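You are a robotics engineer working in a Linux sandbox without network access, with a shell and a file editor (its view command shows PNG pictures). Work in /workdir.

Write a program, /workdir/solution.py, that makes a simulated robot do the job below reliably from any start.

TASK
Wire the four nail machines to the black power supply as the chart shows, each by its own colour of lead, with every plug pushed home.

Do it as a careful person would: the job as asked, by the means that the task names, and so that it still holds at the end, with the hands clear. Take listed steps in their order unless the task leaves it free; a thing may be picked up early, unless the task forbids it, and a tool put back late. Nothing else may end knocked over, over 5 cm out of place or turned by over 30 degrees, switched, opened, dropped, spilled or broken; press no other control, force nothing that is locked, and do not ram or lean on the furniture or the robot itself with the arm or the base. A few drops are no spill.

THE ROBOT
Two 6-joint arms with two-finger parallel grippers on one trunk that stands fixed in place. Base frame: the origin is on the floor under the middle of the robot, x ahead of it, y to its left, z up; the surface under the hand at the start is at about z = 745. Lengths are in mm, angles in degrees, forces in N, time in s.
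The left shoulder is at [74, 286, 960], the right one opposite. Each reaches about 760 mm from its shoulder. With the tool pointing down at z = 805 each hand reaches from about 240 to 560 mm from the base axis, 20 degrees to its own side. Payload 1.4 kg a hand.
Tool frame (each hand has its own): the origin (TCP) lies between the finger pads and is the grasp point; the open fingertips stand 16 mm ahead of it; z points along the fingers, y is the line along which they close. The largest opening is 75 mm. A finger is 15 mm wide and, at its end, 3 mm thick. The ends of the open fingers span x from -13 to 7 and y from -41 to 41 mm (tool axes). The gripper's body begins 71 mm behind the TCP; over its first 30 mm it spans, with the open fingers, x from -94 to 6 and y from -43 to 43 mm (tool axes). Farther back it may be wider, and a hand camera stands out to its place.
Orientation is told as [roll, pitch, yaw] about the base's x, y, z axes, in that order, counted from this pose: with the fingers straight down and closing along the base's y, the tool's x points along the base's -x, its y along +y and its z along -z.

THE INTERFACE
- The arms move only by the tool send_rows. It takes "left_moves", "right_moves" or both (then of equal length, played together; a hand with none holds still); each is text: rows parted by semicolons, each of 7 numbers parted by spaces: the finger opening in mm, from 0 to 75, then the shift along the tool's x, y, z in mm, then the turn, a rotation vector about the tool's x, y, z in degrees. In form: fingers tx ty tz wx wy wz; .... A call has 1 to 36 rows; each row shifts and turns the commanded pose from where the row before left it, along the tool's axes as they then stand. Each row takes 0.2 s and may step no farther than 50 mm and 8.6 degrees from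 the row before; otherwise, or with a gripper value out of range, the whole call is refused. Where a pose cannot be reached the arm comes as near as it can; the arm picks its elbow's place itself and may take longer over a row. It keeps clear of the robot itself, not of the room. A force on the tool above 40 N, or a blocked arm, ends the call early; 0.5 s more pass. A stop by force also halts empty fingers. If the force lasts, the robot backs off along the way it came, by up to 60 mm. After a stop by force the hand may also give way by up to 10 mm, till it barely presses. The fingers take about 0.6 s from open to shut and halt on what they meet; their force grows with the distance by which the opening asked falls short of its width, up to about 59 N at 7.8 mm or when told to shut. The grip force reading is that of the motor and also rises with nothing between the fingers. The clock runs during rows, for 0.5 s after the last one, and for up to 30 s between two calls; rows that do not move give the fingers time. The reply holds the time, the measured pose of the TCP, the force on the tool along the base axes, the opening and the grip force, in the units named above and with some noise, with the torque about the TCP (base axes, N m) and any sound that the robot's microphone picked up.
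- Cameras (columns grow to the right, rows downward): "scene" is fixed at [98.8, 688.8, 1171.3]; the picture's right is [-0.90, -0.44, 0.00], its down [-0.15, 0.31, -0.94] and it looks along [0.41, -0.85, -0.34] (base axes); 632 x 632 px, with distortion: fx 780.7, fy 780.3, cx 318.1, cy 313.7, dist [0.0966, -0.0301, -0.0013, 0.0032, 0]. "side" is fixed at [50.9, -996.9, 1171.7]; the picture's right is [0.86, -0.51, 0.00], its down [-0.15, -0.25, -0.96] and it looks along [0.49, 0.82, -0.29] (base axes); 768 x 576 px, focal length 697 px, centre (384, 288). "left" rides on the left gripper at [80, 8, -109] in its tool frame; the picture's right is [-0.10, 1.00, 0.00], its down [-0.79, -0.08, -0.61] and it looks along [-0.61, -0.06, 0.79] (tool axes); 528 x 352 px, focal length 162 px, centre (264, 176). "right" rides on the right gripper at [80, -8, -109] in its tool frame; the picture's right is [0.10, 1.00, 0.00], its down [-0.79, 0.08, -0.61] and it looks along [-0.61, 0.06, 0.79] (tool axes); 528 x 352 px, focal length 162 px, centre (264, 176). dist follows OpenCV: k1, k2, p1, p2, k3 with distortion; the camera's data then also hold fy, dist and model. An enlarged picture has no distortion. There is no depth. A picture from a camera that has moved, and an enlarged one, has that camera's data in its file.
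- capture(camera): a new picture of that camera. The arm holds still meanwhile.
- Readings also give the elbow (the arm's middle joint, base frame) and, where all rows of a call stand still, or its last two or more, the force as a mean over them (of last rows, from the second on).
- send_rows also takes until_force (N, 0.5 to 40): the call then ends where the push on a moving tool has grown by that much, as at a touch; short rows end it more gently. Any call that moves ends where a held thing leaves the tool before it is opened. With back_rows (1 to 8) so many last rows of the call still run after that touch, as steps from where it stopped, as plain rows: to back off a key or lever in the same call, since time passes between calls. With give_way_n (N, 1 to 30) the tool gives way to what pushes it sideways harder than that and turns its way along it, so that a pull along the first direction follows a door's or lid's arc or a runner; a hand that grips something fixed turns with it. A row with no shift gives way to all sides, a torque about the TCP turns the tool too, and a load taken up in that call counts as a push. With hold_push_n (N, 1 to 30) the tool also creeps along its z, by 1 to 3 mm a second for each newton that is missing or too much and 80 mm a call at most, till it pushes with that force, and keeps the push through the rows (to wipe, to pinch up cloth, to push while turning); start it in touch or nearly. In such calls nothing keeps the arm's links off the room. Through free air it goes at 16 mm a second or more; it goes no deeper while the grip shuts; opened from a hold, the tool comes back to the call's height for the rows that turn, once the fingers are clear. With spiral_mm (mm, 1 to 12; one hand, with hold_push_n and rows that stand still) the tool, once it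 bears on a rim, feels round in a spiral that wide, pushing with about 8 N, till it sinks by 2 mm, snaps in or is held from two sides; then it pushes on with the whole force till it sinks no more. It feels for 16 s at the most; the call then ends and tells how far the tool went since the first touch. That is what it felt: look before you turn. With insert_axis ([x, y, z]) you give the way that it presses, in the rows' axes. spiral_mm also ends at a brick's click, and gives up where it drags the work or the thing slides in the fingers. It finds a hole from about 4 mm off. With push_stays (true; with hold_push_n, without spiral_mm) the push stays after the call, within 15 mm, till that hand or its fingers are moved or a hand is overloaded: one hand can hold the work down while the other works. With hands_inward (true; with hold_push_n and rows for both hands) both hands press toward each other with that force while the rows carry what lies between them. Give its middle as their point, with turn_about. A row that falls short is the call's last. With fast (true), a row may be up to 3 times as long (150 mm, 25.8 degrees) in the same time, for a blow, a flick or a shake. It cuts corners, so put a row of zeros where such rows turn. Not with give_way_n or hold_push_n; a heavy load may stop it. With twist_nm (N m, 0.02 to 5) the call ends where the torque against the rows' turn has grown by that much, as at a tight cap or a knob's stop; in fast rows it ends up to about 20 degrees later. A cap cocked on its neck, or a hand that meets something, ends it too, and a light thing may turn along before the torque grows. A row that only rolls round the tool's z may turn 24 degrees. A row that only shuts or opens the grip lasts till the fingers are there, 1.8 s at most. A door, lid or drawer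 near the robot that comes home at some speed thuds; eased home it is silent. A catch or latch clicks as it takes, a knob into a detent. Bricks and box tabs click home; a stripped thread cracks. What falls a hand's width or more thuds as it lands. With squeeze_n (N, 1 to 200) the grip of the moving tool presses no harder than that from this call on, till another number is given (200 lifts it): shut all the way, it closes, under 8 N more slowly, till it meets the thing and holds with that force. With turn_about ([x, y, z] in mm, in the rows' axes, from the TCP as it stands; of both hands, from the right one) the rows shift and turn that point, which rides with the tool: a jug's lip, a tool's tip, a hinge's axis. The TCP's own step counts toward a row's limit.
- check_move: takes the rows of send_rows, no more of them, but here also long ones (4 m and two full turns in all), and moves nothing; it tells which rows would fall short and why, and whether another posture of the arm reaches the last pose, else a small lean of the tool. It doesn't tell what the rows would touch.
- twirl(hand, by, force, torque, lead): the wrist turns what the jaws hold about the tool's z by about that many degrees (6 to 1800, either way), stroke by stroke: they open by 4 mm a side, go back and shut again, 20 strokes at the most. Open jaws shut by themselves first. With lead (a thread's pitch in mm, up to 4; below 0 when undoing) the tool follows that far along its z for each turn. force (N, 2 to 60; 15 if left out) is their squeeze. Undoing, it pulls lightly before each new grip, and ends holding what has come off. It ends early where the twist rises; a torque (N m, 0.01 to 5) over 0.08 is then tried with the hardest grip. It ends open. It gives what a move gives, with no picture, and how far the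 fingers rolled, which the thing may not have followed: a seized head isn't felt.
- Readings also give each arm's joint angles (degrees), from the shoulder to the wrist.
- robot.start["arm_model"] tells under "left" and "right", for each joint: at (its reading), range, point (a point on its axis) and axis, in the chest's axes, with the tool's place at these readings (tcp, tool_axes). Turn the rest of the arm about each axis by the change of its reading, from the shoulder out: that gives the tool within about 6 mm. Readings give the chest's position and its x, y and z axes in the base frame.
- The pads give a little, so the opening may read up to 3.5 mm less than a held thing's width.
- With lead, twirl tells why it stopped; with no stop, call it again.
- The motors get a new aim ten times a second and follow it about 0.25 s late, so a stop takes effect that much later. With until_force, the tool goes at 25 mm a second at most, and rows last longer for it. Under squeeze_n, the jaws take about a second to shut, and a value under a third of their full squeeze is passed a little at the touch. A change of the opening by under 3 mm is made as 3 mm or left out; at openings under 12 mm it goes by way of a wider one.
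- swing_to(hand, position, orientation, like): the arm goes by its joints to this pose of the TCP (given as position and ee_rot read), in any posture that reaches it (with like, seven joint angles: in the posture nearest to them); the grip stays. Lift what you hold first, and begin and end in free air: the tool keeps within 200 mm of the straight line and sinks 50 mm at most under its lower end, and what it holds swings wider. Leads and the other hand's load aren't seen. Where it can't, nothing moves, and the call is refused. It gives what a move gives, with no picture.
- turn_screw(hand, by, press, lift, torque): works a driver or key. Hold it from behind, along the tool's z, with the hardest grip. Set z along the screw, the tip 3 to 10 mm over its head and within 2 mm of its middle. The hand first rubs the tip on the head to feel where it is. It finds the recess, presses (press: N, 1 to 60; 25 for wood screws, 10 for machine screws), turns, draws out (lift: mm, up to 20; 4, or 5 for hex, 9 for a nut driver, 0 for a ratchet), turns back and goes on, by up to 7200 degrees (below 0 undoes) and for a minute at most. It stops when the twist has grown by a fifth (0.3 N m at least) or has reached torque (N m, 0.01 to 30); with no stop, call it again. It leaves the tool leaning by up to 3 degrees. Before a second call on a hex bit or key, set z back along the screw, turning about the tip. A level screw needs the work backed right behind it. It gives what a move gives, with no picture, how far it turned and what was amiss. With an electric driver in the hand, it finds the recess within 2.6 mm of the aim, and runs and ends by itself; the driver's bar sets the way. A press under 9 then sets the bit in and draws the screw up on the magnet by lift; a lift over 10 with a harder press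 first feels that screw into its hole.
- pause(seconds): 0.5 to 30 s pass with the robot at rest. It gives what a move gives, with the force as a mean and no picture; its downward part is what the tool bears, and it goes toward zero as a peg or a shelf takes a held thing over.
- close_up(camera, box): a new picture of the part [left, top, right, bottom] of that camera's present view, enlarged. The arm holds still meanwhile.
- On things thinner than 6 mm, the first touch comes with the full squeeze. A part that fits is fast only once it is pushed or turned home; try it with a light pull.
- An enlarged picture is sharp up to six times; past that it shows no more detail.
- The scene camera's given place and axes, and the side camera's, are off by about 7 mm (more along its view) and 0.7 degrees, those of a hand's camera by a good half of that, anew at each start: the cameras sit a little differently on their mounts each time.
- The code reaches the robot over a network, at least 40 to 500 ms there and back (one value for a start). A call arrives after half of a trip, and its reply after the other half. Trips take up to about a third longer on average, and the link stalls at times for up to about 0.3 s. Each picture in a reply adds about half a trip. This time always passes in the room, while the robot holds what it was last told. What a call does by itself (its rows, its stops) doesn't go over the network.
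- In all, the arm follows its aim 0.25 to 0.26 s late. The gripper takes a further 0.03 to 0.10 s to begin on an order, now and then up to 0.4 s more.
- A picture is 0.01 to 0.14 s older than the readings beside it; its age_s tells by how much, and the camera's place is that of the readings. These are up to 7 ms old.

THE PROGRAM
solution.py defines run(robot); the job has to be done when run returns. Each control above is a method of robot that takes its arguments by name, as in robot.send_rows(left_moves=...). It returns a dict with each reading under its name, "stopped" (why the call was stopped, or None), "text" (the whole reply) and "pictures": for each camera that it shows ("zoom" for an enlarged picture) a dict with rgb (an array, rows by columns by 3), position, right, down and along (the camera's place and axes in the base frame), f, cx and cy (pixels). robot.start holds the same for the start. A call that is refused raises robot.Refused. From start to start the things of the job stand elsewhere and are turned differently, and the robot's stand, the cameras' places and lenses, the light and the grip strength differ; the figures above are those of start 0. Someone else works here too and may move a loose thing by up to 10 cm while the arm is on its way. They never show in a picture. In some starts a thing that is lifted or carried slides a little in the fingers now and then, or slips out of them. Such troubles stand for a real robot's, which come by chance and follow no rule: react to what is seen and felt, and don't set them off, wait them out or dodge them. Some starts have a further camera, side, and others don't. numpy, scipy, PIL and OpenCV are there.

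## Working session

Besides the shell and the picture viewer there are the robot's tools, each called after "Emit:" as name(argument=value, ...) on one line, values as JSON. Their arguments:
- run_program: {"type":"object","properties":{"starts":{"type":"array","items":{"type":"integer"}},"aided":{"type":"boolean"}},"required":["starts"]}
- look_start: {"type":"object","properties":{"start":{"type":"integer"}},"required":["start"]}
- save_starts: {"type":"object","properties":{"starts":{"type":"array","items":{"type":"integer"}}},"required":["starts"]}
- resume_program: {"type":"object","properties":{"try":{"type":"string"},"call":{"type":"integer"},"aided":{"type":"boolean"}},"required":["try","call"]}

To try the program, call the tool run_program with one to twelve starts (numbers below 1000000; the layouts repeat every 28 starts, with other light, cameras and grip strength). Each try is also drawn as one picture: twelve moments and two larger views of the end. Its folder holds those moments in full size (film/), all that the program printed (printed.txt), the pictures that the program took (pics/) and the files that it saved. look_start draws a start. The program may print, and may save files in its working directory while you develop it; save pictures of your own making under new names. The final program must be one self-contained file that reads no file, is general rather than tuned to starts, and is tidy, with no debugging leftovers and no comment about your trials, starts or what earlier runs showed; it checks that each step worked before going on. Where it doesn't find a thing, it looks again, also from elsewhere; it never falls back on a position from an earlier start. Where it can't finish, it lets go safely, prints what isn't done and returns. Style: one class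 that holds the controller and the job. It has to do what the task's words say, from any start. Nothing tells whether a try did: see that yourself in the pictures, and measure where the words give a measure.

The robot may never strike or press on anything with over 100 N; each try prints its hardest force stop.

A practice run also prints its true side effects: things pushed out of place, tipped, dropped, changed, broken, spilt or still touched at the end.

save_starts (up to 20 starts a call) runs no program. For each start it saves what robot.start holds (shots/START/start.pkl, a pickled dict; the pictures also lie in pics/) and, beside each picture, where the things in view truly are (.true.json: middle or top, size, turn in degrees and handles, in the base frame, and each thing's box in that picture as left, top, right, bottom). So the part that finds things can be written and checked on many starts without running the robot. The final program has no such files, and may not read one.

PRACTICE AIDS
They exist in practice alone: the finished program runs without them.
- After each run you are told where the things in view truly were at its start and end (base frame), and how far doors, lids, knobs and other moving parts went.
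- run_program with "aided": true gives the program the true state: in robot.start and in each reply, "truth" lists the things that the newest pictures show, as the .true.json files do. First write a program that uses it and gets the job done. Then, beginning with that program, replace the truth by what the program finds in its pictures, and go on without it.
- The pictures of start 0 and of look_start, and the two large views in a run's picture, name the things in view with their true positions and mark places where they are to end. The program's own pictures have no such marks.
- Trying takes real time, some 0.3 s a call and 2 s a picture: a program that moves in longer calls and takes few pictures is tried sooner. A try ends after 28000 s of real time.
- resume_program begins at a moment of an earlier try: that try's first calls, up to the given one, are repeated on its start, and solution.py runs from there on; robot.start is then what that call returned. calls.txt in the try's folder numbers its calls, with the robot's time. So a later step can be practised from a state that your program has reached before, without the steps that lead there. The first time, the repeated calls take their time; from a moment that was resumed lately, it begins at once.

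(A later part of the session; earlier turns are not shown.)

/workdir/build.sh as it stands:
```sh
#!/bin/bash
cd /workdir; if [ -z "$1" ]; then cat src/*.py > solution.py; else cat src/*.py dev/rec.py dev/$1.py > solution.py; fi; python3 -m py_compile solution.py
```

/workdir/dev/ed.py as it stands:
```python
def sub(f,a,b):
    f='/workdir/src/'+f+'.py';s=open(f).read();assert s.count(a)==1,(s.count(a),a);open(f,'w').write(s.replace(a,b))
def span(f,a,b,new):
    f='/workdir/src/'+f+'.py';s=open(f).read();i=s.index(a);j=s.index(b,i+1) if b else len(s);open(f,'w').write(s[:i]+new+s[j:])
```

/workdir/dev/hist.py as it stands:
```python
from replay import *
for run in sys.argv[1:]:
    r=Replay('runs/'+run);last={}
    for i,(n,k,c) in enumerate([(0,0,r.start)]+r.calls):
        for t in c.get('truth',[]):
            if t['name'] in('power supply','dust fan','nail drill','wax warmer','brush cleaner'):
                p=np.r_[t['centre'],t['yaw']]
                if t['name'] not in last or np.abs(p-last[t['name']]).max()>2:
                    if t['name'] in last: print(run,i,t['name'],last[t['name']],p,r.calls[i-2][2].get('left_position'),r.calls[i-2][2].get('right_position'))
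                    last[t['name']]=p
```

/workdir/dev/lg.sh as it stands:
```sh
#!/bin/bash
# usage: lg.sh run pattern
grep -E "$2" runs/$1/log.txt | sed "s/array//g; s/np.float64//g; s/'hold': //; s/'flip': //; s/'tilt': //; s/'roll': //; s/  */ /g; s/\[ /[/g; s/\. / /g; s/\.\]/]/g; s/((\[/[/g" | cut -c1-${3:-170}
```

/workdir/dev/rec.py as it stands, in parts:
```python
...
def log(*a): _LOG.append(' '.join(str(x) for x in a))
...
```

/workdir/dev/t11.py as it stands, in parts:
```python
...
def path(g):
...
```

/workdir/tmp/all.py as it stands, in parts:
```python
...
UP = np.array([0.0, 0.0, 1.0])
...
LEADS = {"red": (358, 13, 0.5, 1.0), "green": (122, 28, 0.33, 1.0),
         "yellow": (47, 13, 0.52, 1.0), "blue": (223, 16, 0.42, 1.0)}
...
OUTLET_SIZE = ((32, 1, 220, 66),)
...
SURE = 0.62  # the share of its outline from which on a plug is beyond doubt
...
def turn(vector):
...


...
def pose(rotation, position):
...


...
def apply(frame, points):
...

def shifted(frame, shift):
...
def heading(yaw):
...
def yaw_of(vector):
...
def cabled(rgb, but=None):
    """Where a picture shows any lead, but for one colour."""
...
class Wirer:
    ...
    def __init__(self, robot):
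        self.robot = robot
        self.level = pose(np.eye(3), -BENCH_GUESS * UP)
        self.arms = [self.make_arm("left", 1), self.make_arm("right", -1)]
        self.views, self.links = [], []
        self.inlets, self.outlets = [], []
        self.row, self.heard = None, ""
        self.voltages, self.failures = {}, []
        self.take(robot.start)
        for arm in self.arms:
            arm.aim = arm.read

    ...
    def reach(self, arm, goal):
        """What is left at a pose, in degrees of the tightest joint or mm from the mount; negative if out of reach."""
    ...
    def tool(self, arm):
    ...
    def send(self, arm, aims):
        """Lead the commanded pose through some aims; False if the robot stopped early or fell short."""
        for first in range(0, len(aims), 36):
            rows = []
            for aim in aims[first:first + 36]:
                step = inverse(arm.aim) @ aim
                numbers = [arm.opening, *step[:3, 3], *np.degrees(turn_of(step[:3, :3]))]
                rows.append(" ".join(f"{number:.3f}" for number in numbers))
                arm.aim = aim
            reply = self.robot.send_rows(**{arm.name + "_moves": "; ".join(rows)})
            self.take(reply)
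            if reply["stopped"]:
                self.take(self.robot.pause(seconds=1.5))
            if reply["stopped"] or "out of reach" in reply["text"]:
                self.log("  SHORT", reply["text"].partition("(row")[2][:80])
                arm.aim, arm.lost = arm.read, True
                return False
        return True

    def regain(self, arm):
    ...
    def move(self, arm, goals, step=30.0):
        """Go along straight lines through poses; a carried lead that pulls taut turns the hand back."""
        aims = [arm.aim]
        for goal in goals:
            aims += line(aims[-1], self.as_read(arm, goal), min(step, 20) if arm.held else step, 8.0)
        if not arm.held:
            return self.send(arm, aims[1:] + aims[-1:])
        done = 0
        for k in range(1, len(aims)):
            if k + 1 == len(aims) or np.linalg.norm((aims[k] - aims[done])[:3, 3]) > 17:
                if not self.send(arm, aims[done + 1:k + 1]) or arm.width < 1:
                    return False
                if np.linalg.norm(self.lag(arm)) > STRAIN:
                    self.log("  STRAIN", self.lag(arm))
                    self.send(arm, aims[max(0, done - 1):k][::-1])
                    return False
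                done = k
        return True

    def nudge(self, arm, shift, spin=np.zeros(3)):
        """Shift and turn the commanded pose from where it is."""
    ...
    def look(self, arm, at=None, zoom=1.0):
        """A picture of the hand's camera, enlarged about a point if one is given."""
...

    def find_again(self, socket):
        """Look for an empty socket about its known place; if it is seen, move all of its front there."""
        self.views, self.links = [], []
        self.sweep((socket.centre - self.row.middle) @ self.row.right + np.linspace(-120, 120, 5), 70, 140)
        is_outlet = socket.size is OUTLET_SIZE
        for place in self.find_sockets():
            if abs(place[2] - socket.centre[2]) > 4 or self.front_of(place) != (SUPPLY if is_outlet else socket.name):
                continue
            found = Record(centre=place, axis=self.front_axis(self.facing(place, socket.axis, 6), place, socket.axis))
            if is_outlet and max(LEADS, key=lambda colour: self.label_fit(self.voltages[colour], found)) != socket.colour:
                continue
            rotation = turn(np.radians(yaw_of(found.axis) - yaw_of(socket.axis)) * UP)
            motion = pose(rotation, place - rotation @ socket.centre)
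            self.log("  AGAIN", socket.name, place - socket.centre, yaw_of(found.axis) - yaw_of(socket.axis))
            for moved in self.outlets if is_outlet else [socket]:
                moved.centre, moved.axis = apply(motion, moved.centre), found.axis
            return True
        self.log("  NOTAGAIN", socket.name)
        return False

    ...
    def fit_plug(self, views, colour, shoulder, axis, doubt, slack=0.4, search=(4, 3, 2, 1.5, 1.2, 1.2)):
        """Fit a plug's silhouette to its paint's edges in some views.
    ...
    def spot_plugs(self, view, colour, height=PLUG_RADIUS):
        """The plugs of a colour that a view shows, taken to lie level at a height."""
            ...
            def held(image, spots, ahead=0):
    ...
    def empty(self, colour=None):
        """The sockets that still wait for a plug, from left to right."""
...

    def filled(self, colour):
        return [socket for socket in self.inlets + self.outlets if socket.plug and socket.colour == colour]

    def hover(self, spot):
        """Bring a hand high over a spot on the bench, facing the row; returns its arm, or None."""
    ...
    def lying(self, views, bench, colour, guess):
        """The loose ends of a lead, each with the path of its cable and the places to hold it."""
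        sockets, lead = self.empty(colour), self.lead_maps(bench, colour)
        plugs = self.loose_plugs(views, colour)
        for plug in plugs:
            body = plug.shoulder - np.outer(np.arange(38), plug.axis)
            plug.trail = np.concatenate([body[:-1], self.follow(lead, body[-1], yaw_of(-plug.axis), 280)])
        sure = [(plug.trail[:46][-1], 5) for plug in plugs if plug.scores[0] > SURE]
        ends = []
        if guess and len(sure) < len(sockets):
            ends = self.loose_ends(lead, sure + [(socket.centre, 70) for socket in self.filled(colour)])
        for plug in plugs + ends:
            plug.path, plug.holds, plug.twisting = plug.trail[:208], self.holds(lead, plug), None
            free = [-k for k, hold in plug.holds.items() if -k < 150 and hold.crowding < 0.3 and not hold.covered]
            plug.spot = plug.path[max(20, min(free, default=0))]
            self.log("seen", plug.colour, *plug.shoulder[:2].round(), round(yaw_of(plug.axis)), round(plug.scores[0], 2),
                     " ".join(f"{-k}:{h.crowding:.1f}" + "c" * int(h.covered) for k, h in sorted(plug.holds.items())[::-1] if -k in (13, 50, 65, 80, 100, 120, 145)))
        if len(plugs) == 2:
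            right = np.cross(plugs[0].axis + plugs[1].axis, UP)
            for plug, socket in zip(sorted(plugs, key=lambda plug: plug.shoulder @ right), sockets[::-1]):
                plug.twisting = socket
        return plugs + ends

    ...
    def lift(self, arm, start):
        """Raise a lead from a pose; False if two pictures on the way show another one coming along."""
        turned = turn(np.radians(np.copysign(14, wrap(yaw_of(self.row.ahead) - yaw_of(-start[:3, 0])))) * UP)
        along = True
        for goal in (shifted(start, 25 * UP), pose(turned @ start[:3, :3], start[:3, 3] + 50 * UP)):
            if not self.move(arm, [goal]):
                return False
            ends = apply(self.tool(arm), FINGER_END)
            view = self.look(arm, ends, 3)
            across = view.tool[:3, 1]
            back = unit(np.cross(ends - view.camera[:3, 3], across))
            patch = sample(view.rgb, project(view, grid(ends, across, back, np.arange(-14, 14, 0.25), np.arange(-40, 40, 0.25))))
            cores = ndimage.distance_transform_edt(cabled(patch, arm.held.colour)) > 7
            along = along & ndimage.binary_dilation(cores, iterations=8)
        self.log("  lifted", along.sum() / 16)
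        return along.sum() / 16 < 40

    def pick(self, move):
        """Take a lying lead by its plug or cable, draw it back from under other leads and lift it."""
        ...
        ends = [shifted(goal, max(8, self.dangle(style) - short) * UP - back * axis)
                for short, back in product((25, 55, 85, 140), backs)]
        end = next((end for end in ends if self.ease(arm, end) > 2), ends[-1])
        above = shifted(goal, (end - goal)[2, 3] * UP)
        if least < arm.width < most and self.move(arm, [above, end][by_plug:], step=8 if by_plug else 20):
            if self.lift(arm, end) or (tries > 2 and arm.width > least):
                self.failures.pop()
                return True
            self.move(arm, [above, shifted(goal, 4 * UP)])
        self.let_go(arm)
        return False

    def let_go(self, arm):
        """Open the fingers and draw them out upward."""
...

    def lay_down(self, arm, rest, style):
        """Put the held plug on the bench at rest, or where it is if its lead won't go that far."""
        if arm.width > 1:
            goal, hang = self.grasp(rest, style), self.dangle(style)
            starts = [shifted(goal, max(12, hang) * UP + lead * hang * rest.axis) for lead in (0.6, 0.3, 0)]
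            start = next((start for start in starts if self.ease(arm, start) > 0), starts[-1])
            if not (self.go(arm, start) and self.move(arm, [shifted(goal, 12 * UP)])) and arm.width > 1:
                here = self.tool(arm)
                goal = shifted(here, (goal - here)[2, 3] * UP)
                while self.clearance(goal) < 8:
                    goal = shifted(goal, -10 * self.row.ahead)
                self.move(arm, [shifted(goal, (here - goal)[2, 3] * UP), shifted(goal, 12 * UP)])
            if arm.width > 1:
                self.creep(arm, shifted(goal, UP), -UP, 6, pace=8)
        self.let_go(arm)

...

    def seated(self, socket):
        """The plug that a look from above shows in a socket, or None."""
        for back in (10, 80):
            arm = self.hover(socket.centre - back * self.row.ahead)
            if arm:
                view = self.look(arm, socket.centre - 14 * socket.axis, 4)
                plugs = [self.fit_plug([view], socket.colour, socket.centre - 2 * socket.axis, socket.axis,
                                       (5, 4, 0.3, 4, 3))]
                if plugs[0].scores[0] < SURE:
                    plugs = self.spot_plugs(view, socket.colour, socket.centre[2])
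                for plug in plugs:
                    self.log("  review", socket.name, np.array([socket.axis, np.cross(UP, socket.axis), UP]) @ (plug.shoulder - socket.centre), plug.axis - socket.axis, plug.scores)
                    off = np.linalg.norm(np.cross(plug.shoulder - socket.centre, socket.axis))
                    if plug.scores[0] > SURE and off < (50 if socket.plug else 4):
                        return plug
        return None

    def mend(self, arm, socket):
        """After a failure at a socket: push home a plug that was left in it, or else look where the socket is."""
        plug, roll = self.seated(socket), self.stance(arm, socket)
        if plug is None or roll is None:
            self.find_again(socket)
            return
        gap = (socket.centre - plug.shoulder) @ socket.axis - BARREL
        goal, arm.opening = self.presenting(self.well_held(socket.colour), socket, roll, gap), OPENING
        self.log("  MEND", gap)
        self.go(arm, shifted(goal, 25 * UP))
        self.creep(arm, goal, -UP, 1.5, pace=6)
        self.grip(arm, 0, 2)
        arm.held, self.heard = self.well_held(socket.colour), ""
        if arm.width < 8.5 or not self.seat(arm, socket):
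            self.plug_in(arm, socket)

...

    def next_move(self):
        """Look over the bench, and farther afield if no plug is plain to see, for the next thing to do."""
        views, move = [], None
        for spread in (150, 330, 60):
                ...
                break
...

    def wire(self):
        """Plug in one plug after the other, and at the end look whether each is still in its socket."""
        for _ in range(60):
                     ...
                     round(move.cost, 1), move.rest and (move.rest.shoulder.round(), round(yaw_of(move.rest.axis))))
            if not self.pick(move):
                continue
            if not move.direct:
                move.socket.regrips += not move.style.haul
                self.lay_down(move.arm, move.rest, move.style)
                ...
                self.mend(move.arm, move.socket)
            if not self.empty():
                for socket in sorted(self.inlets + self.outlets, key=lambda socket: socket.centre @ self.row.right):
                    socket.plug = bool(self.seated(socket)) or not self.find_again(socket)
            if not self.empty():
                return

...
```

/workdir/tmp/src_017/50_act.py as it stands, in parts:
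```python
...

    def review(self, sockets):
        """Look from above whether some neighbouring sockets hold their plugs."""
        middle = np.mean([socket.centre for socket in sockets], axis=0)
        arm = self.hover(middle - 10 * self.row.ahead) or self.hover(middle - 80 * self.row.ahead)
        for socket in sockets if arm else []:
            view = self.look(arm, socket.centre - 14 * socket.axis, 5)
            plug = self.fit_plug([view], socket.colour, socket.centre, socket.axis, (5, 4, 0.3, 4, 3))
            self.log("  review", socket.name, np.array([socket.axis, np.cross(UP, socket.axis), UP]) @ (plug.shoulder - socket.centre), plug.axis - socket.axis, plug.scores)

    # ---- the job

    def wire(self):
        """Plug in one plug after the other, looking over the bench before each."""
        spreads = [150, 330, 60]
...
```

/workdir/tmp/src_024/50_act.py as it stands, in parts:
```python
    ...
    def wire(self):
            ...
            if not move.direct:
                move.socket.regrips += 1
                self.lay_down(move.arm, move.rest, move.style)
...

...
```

View /workdir/tmp/m2.png

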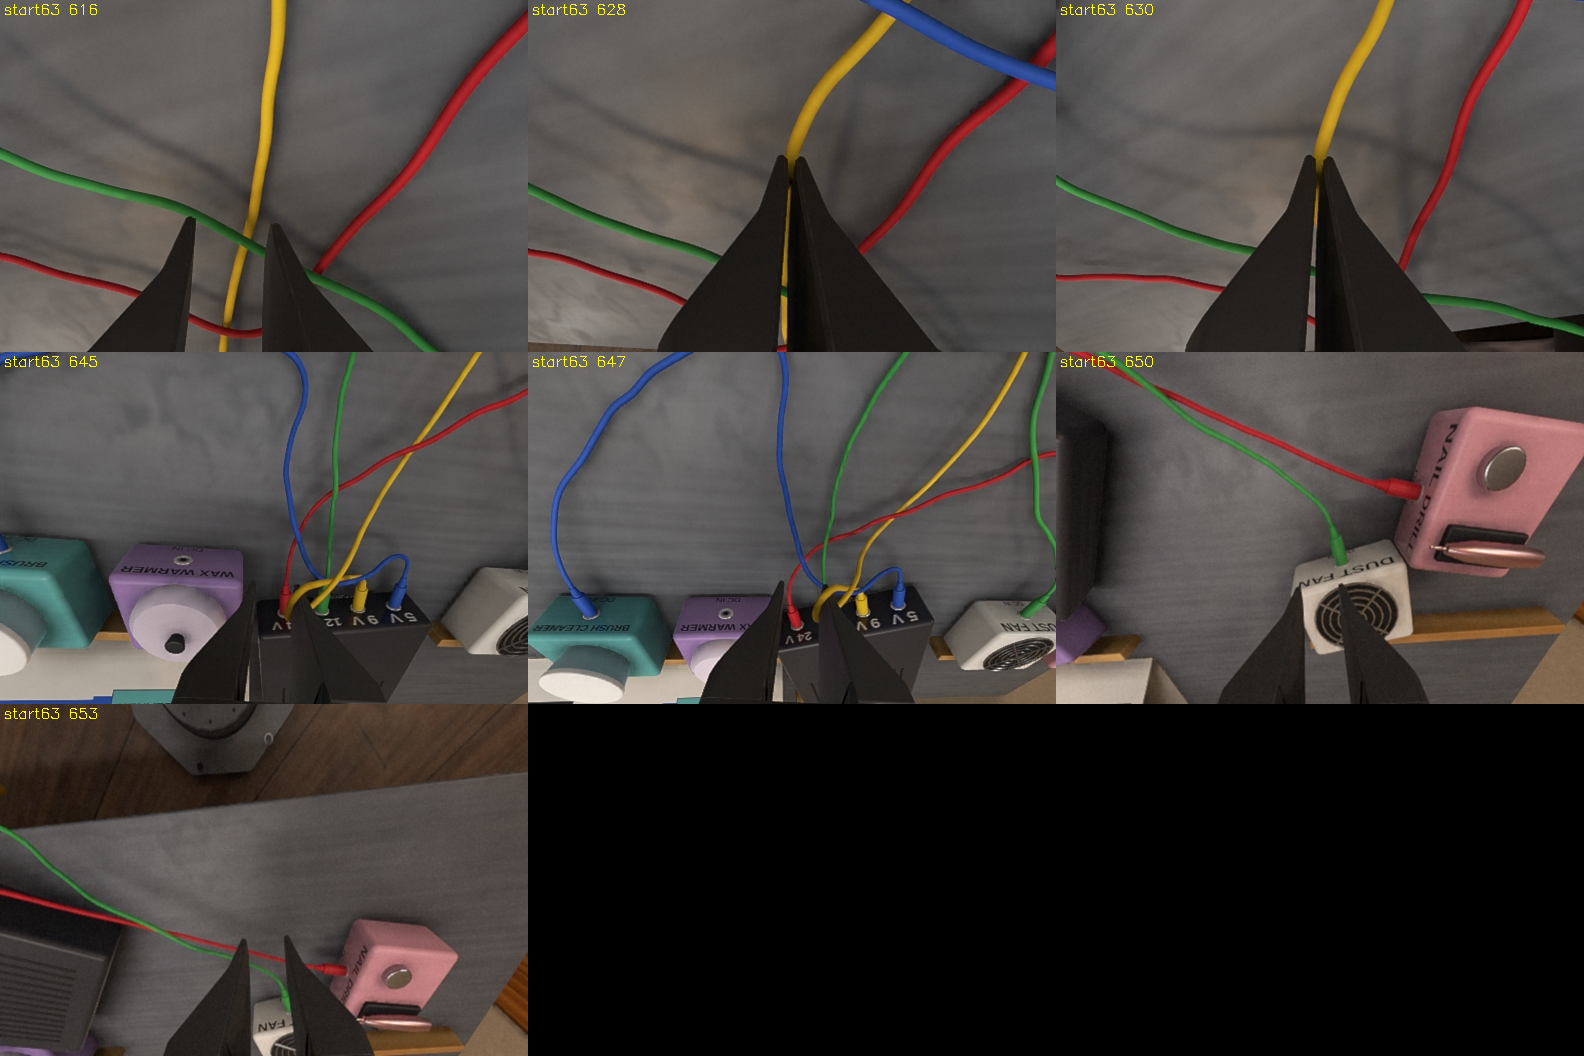

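View /workdir/tmp/m.png

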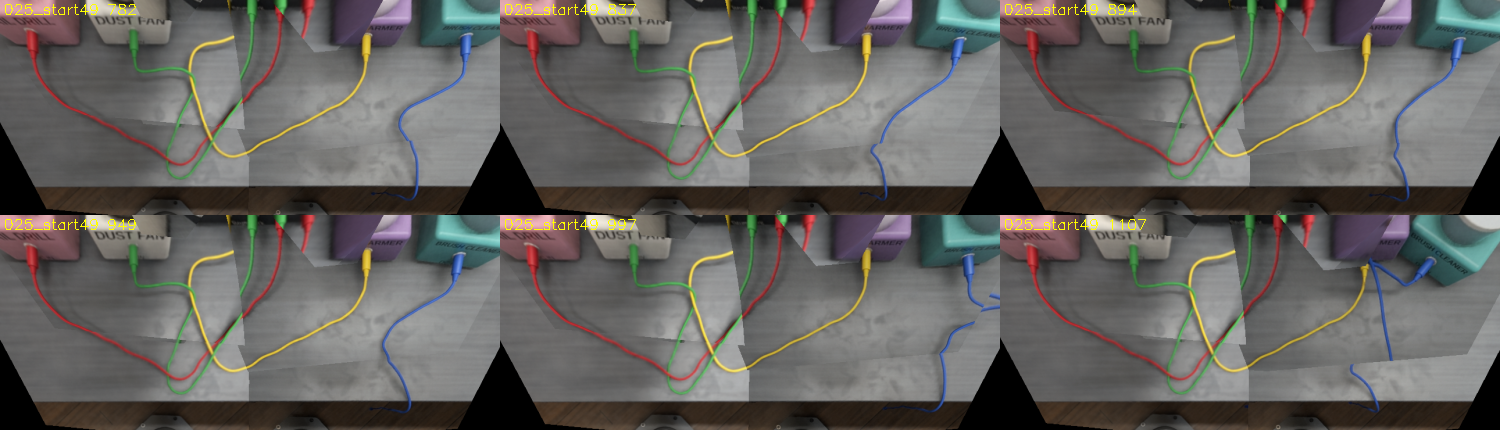

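```bash
cd /workdir && export OMP_NUM_THREADS=1 OPENBLAS_NUM_THREADS=1 && dev/lg.sh 025_start41 "MOVE" 112 | tail -4; dev/lg.sh 025_start60 "MOVE|STRAIN|seen red" 112 | tail -9; cat > tmp/e.py <<'EOF'
import sys; sys.path.insert(0,'dev')
from ed import *
sub('10_arm','self.row, self.heard = None, ""','self.row, self.heard, self.strained = None, "", False')
sub('10_arm','''                    self.send(arm, aims[max(0, done - 1):k][::-1])
''','''                    self.send(arm, aims[max(0, done - 1):k][::-1])
                    self.strained = True
''')
sub('20_survey','''    def find_again(self, socket):
        """Look for an empty socket about its known place; if it is seen, move all of its front there."""''','''    def relocate(self, socket, centre, axis):
        """Note a new place for a socket and for the others in its front."""
        rotation = turn(np.radians(yaw_of(axis) - yaw_of(socket.axis)) * UP)
        motion = pose(rotation, centre - rotation @ socket.centre)
        self.log("  AGAIN", socket.name, centre - socket.centre, yaw_of(axis) - yaw_of(socket.axis))
        for moved in self.outlets if socket.size is OUTLET_SIZE else [socket]:
            moved.centre, moved.axis = apply(motion, moved.centre), heading(yaw_of(axis))

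    def find_again(self, socket):
        """Look for an empty socket about its known place; True if it is seen."""''')
span('20_survey','            rotation = turn(np.radians(yaw_of(found.axis)','            return True\n        self.log("  NOTAGAIN"','            self.relocate(socket, place, found.axis)\n')
sub('40_plan','if guess and len(sure) < len(sockets):','if guess and len(sure) < len(sockets) and sockets[0].regrips < 7:')
sub('50_act','move.socket.regrips += not move.style.haul','move.socket.regrips += 1')
sub('50_act','"""Raise a lead from a pose; False if two pictures on the way show another one coming along."""','"""Raise the hand from a pose; False if two pictures on the way show a lead coming along that it shouldn\'t hold."""')
sub('50_act','cabled(patch, arm.held.colour)','cabled(patch, arm.held and arm.held.colour)')
sub('50_act','''            self.move(arm, [above, shifted(goal, 4 * UP)])
        self.let_go(arm)''','''            self.move(arm, [above, shifted(goal, 4 * UP)])
        self.leave(arm)''')
sub('50_act','''    def lay_down(self, arm, rest, style):''','''    def leave(self, arm):
        """Let go of a loose lead and rise clear of its loops; once more, turned aside, if it stays on a finger."""
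        self.let_go(arm)
        low = self.tool(arm)
        rise = next((rise for rise in (90, 70, 50, 30) if self.reach(arm, shifted(low, rise * UP)) > 3), 0)
        for spin in (0, 25, -25):
            if spin:
                self.move(arm, [shifted(low, -20 * UP)])
                self.nudge(arm, 0 * UP, np.radians(spin) * UP)
            if not rise or self.lift(arm, shifted(low, (rise - 50) * UP)):
                return

    def lay_down(self, arm, rest, style):''')
sub('50_act','''-UP, 6, pace=8)
        self.let_go(arm)''','''-UP, 6, pace=8)
        self.leave(arm)''')
sub('50_act','''                for plug in plugs:
''','''                for plug in sorted(plugs, key=lambda plug: np.linalg.norm(plug.shoulder - socket.centre)):
''')
sub('50_act','''    def next_move(self):''','''    def review(self):
        """Look whether each plug is still in its socket, and whether a taut lead has drawn that aside."""
        self.strained = False
        for socket in sorted(sum(map(self.filled, LEADS), []), key=lambda socket: socket.centre @ self.row.right):
            plug = self.seated(socket)
            if plug is None:
                socket.plug = not self.find_again(socket)
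            elif 12 < np.linalg.norm(plug.shoulder - socket.centre) < 70 and plug.axis @ socket.axis > 0.5:
                self.relocate(socket, plug.shoulder, plug.axis)

    def next_move(self):''')
sub('50_act','''            if not self.empty():
                for socket in sorted(self.inlets + self.outlets, key=lambda socket: socket.centre @ self.row.right):
                    socket.plug = bool(self.seated(socket)) or not self.find_again(socket)
''','''            if self.strained or not self.empty():
                self.review()
''')
sub('50_act','"""Plug in one plug after the other, and at the end look whether each is still in its socket."""','"""Plug in one plug after the other, till a review finds them all in place."""')
EOF
python3 tmp/e.py && ./build.sh x; grep -n "spin" src/*.py | grep -n nudge | cut -c1-120
```

```text
685 MOVE yellow [492 -15 5] outlet 2 left {-13.0, 0, 35.0, 0, 'haul': False} 1.7 None
768 MOVE blue [295 -248 5] outlet 1 right {-13.0, 0, 35.0, 0, 'haul': False} 3.2 None
845 MOVE green [315 78 5] outlet 3 left {-50, 0, 5, 0, 'haul': False} 6.4 [385., 54., 6]), -60)
893 MOVE green [396 53 3] outlet 3 left {-13.0, 0, 35.0, 0, 'haul': False} -0.4 None
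623 MOVE red [250 -117 3] nail drill right {-145, 180, 25, 0, 'haul': True} 30.5 [381., -100., 3]), -138)
674 seen red 270.0 -137.0 -78 0.0 100:0.0 120:0.0 145:0.0c
674 MOVE red [270 -137 3] nail drill left {-95, 0, 5, 0, 'haul': True} 28.3 [353., -28., 3]), -143)
735 seen red 577.0 -14.0 -3 0.97 13:1.0c 50:1.0c
744 seen red 577.0 -14.0 -3 0.97 13:1.0 50:0.0c 65:0.1c 80:1.0c 100:0.6c 120:1.0c 145:1.0c
744 MOVE red [577 -14 7] nail drill left {-100, 0, 25, 0, 'haul': False} 19.2 [437., 89., 6]), -56)
766 STRAIN [-3.7 1.05 26.88]
787 seen red 573.0 -8.0 -9 0.99 13:0.0
796 seen red 573.0 -8.0 -9 0.99 13:0.0
6:src/10_arm.py:180:    def nudge(self, arm, shift, spin=np.zeros(3)):
10:src/50_act.py:131:                self.nudge(arm, 0 * UP, np.radians(spin) * UP)
```

```bash
cd /workdir && export OMP_NUM_THREADS=1 OPENBLAS_NUM_THREADS=1 && python3 dev/hist.py 025_start60 | cut -c13-90 | head -8; cat > tmp/e.py <<'EOF'
import sys; sys.path.insert(0,'dev')
from ed import *
span('50_act','    def seated(self, socket):','    def mend(','''    def seated(self, socket):
        """The plug that a look from above shows in a socket, or that two show at its height nearby; or None."""
        earlier = []
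        for back in (10, 80):
            arm = self.hover(socket.centre - back * self.row.ahead)
            if arm is None:
                continue
            view = self.look(arm, socket.centre - 14 * socket.axis, 3)
            plug = self.fit_plug([view], socket.colour, socket.centre - 2 * socket.axis, socket.axis, (5, 4, 0.3, 4, 3))
            self.log("  review", socket.name, np.array([socket.axis, np.cross(UP, socket.axis), UP]) @ (plug.shoulder - socket.centre), plug.axis - socket.axis, plug.scores)
            aside = np.linalg.norm(np.cross(plug.shoulder - socket.centre, socket.axis))
            if plug.scores[0] > SURE and (socket.plug or aside < 4):
                return plug
            plugs = self.spot_plugs(view, socket.colour, socket.centre[2]) if socket.plug else []
            for plug, other in product(plugs, earlier):
                if np.linalg.norm(plug.shoulder - other.shoulder) < 4:
                    return plug
            earlier = plugs
        return None

''')
span('50_act','    def review(self):','    def next_move(','''    def review(self, sockets):
        """Look whether plugs are still in their sockets and these in their places; False if one had to be revised."""
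        unchanged = True
        for socket in sorted(sockets, key=lambda socket: socket.centre @ self.row.right):
            plug = self.seated(socket)
            if plug is None and self.find_again(socket):
                socket.plug = unchanged = False
            elif plug and np.linalg.norm(plug.shoulder - socket.centre) > 12:
                self.relocate(socket, plug.shoulder, plug.axis)
                unchanged = False
        return unchanged

''')
sub('50_act','''            if not self.pick(move):
                continue
''','''            in_doubt = self.span(move.plug.colour, move.plug.shoulder) < 90
            if (in_doubt and not self.review(self.filled(move.plug.colour))) or not self.pick(move):
                continue
''')
sub('50_act','''                self.review()
''','''                self.review(self.filled())
                self.strained = False
''')
sub('40_plan','''    def filled(self, colour):
        return [socket for socket in self.inlets + self.outlets if socket.plug and socket.colour == colour]''','''    def filled(self, colour=None):
        return [socket for socket in self.inlets + self.outlets if socket.plug and colour in (None, socket.colour)]''')
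EOF
python3 tmp/e.py && ./build.sh x; cat dev/dry.py | cut -c1-200
```

```text
720 power supply [691. -15. 779. -88.] [685.  -8. 779. -93.] None None
766 power supply [685.  -8. 779. -93.] [682.  -4. 779. -95.] [481.3, -26.6, 81
# dry run: survey replayed, then a fake robot that follows commands and repeats recorded pictures nearest in pose
from replay import *
run=sys.argv[1]
class Fake(Replay):
    def __init__(s,run):
        super().__init__(run);s.free=False
        s.pics=[(n,k,c) for n,k,c in s.calls if n in('capture','close_up')]
    def __getattr__(s,name):
        f=Replay.__getattr__(s,name)
        def g(**k):
            if not s.free: return f(**k)
            s.calls.append(0);r=dict(s.last);r.update(stopped=None,text='',heard='snap')
            if name=='send_rows':
                for a in w.arms:
                    q=w.solve(a,w.level@a.aim)
                    r[a.name+'_position']=a.aim[:3,3];r[a.name+'_ee_rot']=Rotation.from_matrix(a.aim[:3,:3]@TOOL_DOWN).as_euler('xyz',degrees=True)
                    r[a.name+'_joint angles']=np.insert(np.degrees(a.angles if q is None else q),2,0);r[a.name+'_gripper_width']=a.opening or 10.8
                s.last=r
            elif name in('capture','close_up'):
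                a=w.arms[k['camera']=='right'];key=a.name if name=='capture' else 'zoom'
                c=min((c for n,kk,c in s.pics if n==name and kk['camera']==a.name),key=lambda c:np.linalg.norm(c['pictures'][key]['position']-(a.read@a.mount)[:3,3]))
                r['pictures']={key:{**c['pictures'][key],'rgb':cv2.imdecode(c['pictures'][key]['rgb'],1)}}
            return r
        return g
r=Fake('runs/'+run);w=Wirer(r)
d=pickle.load(open(f'runs/{run}/ck_{sys.argv[2]}.pkl','rb'))[0];d['robot']=r;w.__dict__.update(d);r.last=r.start;r.free=True
w.survey=lambda:True;w.failures=[]
for s in w.inlets+w.outlets: s.home=s.plug
def lg(s,*a):
    if a[0]!='seen': print(*a[:3],end='|',flush=True)
Wirer.log=lg
w.work()
```

```bash
cd /workdir && export OMP_NUM_THREADS=1 OPENBLAS_NUM_THREADS=1 && ls runs/025_start41/ | grep ck_ | sort -t_ -k2 -n | tail -4 | tr '\n' ' '; (timeout 100 python3 dev/dry.py 025_start41 836 2>&1 | tail -c 700) & (timeout 150 python3 dev/dry.py 025_start41 884 2>&1 | tail -c 700 > tmp/d2.txt); wait; echo; cat tmp/d2.txt
```

```text
ck_759.pkl ck_836.pkl ck_884.pkl ck_967.pkl le 0.0 0.0|MOVE green [312.  80.   5.]|placed cable [0. 0. 0.] 0.0|pick cable 0.0 0.0|MOVE green [312.  80.   5.]|placed cable [0. 0. 0.] 0.0|pick cable 0.0 0.0|MOVE green [312.  80.   5.]|placed cable [-5.9  -1.09  0.  ] 0.92|pick cable -1.0 0.86|  width 10.8 [-0.   -0.41 -9.74]|  lifted 0.0|MOVE green [312.  80.   5.]|placed cable [0. 0. 0.] 0.0|pick cable 0.0 0.0|MOVE green [312.  80.   5.]|placed cable [0. 0. 0.] 0.0|pick cable 0.0 0.0|MOVE green [312.  80.   5.]|placed cable [0. 0. 0.] 0.0|pick cable 0.0 0.0|MOVE green [312.  80.   5.]|placed cable [0. 0. 0.] 0.0|pick cable 0.0 0.0|MOVE green [312.  80.   5.]|placed [307.92  88.03   2.87] -83.0|pick: not there [0. 0.] 33.80447147239498|
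83.0|pick: not there [0. 0.] 22.906107392774942|MOVE green [312.  80.   5.]|placed cable [0. 0. 0.] 0.0|pick cable 0.0 0.0|MOVE green [312.  80.   5.]|placed cable [-5.4  -1.45  1.86] 0.93|pick cable -1.5 0.86|  width 10.8 [-0.   -0.42 -9.74]|  lifted 11.3125|MOVE green [312.  80.   5.]|placed cable [0. 0. 0.] 0.0|pick cable 0.0 0.0|MOVE green [312.  80.   5.]|placed cable [0. 0. 0.] 0.0|pick cable 0.0 0.0|MOVE green [312.  80.   5.]|placed cable [0. 0. 0.] 0.0|pick cable 0.0 0.0|MOVE green [312.  80.   5.]|placed cable [-5.48 -1.03  1.9 ] 0.89|pick cable -1.0 0.81|  width 10.8 [-0.02 -0.4  -9.75]|  lifted 0.0|MOVE green [312.  80.   5.]|placed cable [-5.9 -1.1  0. ] 0.92|pick cable 0.0 0.0|
```

```bash
cd /workdir && export OMP_NUM_THREADS=1 OPENBLAS_NUM_THREADS=1 && sed 's/^w.work()/w.inlets[0].centre=w.inlets[0].centre+[0,25,0];print(w.review(w.filled()))/' dev/dry.py > dev/dry2.py && timeout 200 python3 dev/dry2.py 025_start41 967 2>&1 | tail -c 700
```

```text
  review nail drill [-2. -0.  0.]|  review nail drill [-2. -0.  0.]|  AGAIN nail drill [  0.14 -25.34   1.39]|  review dust fan [ 1.55  1.22 -0.08]|  review outlet 1 [-0.72  0.86 -0.1 ]|  review outlet 2 [-0.3   2.22  0.02]|  review outlet 3 [-0.36  1.52  0.03]|  review outlet 4 [-1.37  2.43 -0.09]|  review wax warmer [-1.33  0.73 -0.07]|  review brush cleaner [-2.68  0.22 -0.05]|False
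```

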